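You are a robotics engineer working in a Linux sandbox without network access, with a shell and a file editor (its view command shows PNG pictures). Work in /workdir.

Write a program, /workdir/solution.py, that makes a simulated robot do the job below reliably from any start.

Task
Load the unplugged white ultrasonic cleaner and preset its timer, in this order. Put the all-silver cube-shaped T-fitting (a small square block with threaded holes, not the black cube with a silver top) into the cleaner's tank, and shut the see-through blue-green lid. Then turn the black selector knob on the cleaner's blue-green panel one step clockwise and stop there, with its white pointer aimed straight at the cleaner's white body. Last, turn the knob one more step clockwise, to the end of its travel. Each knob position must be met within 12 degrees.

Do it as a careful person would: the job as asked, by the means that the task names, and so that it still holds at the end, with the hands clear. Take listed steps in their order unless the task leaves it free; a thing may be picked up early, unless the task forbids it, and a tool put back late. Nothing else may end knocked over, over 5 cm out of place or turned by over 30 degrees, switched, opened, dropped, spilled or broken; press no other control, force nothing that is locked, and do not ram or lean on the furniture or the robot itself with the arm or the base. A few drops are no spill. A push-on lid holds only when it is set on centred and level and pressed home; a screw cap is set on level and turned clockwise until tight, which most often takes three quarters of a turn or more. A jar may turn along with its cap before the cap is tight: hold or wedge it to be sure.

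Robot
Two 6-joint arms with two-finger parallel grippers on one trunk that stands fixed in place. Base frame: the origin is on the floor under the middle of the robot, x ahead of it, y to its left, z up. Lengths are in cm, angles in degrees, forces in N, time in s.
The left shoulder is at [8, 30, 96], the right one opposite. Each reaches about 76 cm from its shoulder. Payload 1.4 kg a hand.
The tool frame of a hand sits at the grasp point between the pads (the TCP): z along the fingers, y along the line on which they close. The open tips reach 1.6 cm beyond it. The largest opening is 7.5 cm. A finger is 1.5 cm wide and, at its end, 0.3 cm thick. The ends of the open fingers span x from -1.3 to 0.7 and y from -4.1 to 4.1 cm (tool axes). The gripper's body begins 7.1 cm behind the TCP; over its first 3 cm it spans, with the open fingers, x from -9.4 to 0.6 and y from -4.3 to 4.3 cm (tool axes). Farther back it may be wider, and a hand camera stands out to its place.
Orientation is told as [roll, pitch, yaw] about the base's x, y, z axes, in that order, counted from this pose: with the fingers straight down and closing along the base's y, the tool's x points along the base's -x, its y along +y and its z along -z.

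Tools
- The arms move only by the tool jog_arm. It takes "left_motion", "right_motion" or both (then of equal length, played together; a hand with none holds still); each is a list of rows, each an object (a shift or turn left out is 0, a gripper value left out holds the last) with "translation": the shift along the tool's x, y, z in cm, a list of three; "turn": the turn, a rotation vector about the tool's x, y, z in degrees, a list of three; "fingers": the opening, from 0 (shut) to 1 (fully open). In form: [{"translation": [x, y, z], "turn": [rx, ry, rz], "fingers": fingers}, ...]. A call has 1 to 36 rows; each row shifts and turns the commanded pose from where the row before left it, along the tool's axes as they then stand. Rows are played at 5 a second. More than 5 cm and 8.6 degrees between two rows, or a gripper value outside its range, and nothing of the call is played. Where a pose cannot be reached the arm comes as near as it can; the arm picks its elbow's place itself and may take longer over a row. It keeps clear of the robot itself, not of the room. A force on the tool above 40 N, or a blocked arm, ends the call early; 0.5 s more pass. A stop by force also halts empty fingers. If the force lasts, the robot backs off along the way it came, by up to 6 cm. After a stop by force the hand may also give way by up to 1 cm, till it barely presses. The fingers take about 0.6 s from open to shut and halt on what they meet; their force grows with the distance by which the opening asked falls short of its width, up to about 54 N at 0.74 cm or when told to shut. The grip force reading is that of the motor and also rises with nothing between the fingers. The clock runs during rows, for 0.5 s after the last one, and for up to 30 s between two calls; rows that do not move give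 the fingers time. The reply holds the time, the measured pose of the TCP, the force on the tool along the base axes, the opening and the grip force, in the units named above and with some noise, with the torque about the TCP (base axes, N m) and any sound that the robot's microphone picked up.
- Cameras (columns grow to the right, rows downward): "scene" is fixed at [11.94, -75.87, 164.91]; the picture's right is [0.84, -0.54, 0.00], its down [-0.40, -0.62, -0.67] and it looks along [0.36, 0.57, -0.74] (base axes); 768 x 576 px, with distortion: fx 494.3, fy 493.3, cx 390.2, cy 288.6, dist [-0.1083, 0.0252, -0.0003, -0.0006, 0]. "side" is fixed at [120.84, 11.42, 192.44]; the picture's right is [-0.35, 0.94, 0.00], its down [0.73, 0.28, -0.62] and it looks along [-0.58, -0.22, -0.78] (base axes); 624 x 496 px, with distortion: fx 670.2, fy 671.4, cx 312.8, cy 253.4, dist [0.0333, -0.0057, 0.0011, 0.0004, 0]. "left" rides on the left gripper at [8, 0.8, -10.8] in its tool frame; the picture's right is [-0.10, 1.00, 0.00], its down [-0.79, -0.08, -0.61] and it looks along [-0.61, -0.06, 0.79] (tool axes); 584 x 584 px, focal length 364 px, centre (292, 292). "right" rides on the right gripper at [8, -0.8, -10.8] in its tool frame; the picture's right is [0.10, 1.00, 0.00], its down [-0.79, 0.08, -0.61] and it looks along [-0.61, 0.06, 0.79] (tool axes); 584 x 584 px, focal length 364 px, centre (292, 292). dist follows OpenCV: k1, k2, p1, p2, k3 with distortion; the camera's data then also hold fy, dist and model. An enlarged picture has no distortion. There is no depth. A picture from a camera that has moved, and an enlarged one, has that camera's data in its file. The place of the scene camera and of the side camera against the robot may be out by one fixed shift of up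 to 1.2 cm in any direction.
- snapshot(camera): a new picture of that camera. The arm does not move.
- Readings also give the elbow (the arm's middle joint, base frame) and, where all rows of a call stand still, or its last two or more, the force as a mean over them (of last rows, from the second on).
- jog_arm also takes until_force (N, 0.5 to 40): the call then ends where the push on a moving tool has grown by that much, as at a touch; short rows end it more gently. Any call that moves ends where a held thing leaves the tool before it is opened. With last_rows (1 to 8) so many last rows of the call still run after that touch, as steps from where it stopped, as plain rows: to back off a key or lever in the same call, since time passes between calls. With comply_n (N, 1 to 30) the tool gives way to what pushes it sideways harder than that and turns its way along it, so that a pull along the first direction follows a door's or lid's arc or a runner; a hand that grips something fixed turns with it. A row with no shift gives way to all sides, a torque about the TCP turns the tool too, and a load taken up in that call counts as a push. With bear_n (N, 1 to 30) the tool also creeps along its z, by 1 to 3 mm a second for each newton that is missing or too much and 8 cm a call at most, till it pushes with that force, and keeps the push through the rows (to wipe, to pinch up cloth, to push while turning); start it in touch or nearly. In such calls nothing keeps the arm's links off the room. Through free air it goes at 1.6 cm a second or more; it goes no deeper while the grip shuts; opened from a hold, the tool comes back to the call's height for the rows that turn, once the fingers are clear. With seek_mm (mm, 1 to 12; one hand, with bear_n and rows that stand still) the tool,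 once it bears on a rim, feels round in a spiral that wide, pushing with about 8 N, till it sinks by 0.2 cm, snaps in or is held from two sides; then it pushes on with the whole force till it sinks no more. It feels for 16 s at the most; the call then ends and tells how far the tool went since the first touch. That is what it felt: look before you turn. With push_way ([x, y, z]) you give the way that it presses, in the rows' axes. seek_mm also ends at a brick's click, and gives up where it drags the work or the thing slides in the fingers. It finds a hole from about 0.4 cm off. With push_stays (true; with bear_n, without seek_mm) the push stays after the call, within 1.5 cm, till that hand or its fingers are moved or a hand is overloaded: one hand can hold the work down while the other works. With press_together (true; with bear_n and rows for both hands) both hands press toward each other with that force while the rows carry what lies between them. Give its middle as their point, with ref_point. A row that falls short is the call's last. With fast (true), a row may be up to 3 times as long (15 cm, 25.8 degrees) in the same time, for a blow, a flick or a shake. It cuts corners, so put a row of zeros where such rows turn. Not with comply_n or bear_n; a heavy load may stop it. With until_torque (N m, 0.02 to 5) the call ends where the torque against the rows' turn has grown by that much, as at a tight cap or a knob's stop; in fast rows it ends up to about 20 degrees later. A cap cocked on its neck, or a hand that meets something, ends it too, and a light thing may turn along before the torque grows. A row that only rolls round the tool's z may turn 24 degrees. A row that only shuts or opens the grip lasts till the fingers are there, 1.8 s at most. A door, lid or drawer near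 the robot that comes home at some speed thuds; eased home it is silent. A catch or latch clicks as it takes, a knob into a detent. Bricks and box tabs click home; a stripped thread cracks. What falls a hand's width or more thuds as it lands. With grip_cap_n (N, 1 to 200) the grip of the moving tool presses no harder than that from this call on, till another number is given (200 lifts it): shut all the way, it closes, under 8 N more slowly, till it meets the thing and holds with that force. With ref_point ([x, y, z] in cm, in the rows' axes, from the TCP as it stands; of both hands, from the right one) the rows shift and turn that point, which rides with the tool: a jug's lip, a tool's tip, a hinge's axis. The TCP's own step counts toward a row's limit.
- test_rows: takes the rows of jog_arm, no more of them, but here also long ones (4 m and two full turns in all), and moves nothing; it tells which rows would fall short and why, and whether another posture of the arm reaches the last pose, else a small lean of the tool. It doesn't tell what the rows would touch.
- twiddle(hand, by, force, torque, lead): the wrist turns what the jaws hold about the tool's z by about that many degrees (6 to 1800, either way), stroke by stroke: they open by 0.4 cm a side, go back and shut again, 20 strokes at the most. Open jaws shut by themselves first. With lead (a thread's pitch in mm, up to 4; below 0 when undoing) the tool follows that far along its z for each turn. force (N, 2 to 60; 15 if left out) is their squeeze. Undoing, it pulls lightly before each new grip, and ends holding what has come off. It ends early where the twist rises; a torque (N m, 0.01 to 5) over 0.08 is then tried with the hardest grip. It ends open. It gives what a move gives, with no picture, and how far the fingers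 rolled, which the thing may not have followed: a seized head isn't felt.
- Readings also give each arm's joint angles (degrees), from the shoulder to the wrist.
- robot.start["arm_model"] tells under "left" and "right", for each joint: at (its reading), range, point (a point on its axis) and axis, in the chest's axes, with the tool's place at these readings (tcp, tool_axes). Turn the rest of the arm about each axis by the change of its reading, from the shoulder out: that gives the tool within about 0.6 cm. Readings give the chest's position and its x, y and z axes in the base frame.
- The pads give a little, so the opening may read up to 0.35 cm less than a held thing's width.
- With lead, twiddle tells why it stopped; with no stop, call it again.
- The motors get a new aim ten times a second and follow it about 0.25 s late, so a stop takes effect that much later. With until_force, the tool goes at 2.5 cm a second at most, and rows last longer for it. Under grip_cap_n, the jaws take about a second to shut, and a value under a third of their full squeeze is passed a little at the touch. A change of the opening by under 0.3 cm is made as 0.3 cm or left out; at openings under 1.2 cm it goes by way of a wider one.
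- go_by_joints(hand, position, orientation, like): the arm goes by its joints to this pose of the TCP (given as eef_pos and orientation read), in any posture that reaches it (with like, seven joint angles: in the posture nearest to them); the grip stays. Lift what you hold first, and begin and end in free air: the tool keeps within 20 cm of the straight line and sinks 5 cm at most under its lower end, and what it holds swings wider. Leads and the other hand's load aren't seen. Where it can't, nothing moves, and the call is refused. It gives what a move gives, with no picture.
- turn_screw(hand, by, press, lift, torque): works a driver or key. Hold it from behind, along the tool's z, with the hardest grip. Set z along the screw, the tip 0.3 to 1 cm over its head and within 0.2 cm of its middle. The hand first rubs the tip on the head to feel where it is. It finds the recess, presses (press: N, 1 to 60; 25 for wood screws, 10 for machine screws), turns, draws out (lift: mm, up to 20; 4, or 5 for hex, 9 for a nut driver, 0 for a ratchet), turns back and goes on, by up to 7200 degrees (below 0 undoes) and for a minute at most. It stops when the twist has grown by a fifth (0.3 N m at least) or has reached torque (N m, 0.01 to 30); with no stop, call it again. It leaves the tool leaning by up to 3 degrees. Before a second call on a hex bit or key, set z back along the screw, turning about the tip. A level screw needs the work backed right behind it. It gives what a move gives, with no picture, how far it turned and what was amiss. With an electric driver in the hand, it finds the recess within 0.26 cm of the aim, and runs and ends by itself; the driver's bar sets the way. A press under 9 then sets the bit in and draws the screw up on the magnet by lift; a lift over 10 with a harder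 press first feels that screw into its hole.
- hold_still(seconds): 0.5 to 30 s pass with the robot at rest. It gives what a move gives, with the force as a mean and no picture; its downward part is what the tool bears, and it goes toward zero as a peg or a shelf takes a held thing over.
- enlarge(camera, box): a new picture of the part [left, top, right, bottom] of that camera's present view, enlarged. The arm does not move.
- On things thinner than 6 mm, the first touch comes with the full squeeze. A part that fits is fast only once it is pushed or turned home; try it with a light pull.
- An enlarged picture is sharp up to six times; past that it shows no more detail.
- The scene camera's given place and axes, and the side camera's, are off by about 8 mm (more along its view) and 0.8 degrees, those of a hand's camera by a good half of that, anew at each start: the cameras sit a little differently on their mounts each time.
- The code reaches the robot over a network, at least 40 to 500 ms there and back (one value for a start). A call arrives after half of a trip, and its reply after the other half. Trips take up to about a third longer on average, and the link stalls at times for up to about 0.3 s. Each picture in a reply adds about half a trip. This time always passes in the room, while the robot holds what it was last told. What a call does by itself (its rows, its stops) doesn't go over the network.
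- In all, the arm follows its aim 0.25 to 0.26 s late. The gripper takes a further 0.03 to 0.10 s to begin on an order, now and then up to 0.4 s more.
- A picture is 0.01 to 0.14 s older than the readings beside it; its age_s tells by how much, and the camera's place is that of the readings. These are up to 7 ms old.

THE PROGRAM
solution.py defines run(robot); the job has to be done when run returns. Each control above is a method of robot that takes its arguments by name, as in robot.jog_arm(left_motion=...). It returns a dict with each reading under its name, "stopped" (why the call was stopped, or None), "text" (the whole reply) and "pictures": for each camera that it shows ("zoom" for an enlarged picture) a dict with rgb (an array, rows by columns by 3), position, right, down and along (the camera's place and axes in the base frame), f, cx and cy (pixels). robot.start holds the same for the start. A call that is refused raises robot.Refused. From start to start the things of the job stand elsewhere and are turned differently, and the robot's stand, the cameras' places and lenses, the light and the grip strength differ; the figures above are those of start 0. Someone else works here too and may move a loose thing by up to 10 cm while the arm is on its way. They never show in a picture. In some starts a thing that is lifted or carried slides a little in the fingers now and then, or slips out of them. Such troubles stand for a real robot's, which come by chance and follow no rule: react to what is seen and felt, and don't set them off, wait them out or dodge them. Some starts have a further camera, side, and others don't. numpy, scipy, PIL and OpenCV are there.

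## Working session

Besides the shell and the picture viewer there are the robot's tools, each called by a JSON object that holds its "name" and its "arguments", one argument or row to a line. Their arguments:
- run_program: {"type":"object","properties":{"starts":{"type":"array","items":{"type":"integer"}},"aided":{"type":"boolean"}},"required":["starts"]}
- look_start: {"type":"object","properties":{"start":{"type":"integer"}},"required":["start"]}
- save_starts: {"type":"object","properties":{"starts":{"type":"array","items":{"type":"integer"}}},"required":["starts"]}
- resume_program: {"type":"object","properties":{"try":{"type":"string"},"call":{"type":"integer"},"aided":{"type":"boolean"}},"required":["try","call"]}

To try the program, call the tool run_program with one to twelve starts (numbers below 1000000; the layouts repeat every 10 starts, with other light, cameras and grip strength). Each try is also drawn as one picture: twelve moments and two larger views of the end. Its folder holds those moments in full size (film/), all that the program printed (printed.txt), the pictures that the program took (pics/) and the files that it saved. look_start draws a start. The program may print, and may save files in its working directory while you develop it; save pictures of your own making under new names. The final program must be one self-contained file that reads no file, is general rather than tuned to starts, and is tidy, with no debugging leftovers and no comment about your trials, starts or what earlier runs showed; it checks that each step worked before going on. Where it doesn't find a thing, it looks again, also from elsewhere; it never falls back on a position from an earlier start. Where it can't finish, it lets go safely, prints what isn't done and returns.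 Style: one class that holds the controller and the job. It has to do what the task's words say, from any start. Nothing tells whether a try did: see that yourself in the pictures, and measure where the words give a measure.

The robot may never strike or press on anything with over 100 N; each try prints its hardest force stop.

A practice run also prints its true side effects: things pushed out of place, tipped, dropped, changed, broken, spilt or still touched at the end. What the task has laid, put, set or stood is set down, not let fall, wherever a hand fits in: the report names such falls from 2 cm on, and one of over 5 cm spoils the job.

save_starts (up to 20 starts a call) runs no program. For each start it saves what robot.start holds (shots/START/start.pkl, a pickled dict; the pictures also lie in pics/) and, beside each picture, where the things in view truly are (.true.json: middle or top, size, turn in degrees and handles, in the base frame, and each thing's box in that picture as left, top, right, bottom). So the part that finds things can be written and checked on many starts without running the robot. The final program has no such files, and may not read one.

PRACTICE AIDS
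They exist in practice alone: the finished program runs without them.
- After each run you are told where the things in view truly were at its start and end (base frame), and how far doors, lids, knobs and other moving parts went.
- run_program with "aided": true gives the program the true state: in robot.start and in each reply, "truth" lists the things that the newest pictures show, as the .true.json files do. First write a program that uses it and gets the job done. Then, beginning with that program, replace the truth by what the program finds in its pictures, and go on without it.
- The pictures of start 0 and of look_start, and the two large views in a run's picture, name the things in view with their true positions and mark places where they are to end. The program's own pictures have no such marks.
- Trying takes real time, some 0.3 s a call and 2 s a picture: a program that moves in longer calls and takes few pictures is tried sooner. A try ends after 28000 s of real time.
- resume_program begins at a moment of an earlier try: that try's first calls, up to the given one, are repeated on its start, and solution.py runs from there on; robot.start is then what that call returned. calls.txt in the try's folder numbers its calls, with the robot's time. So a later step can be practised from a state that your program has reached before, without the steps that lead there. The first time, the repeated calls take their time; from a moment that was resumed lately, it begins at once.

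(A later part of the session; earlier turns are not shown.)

View /tmp/mid_a.png

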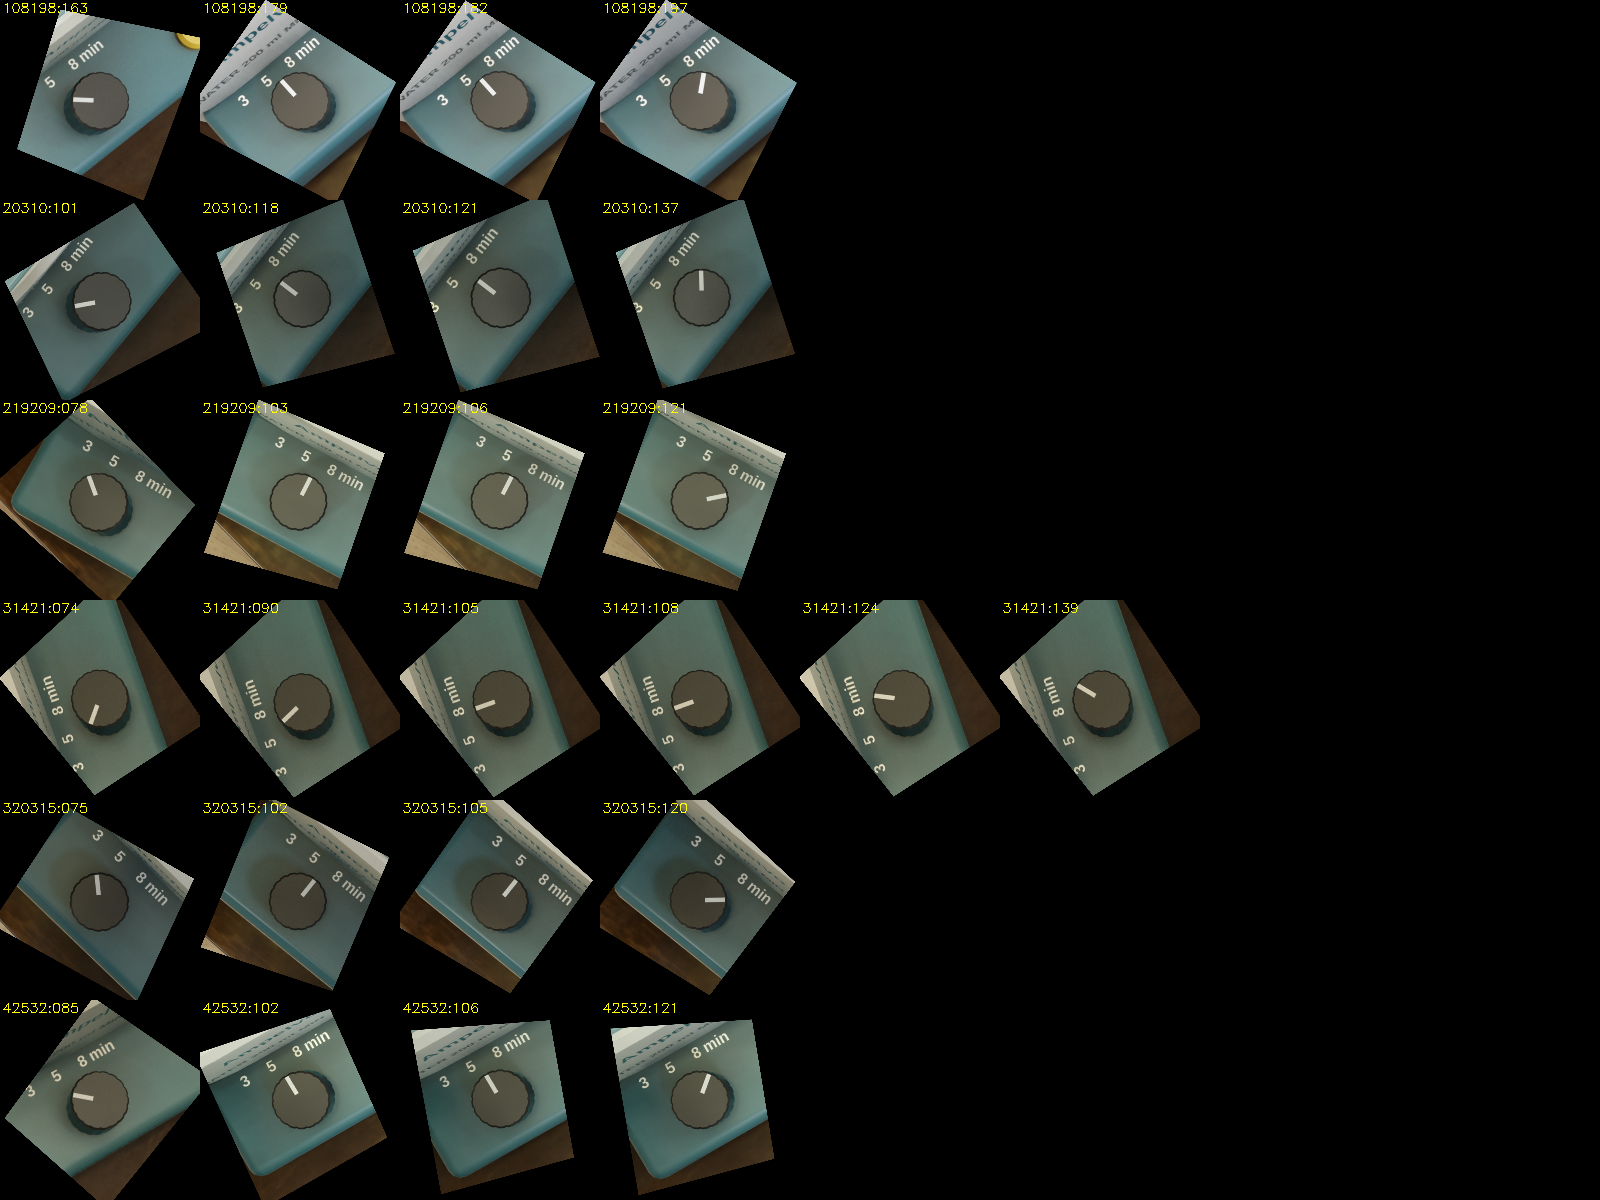

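View /tmp/mid_b.png

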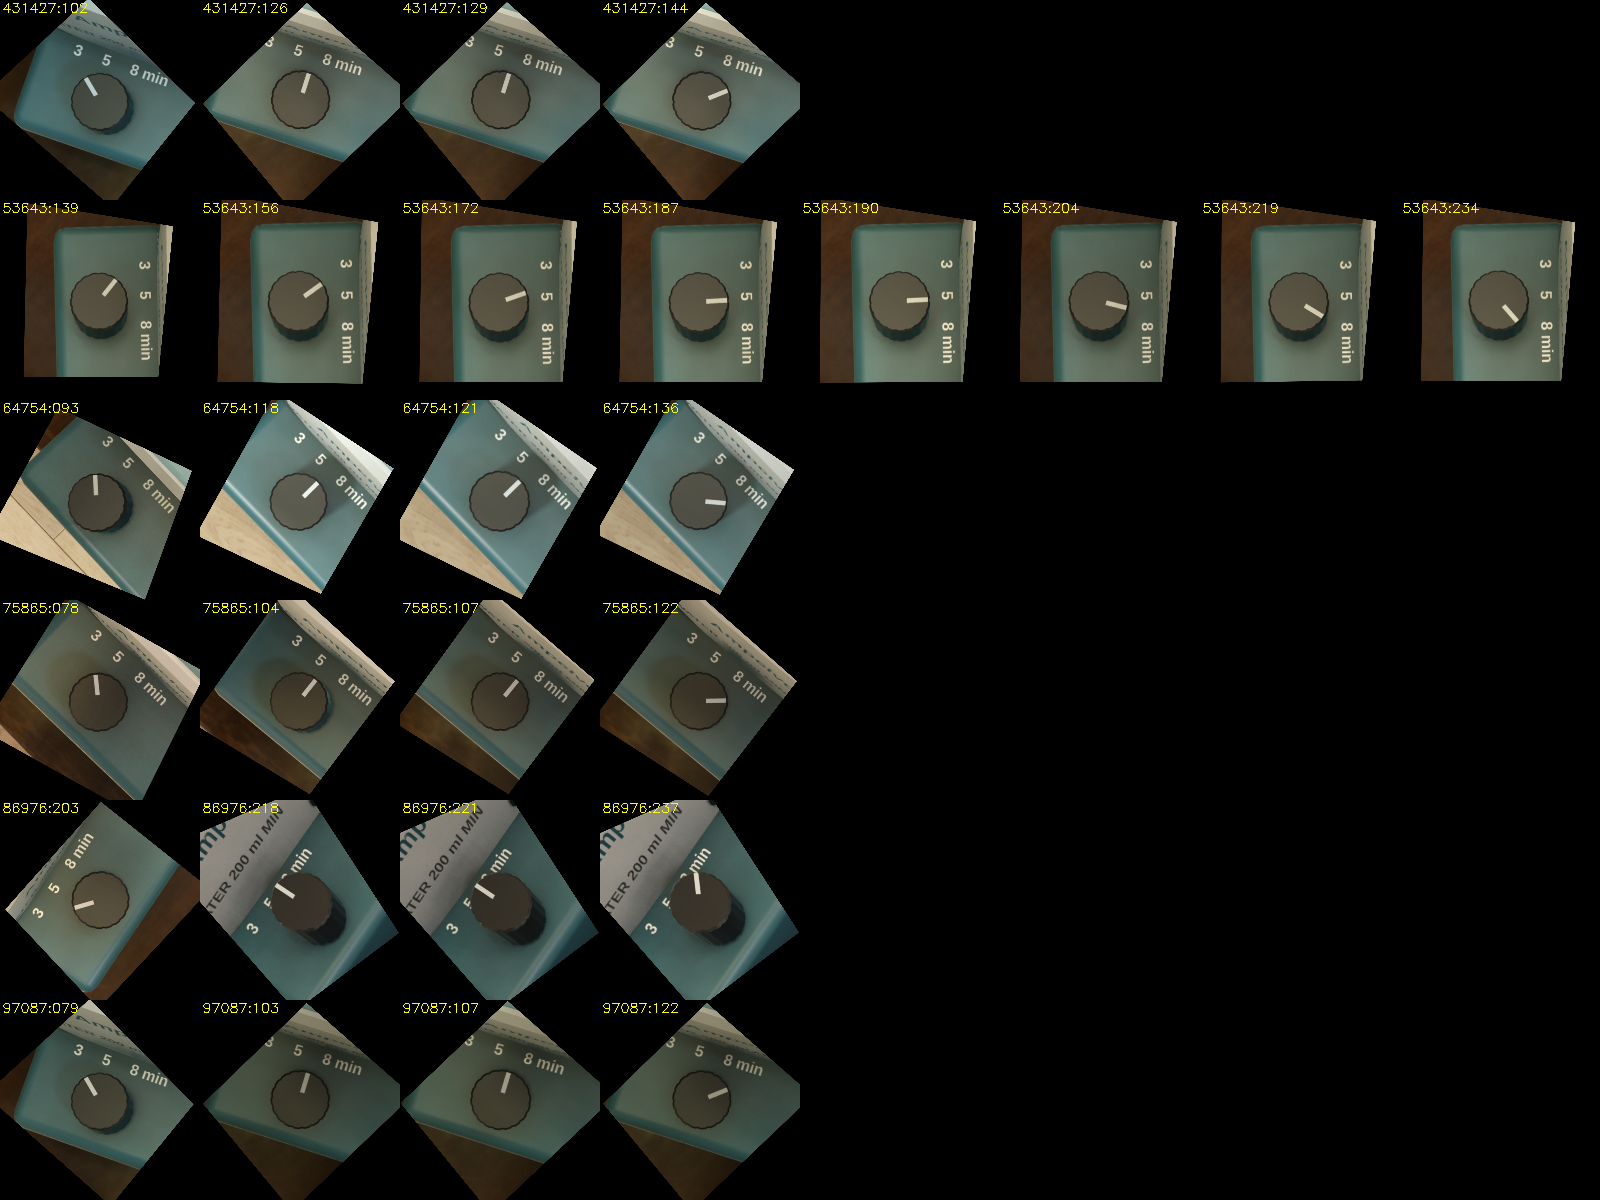

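```bash
cd /workdir && cmp solution.py runs/020_start431427/solution.py && echo same && grep -n -i -E "open\(|pickle|truth|imwrite|DEV|trial" solution.py
```

```text
same
```

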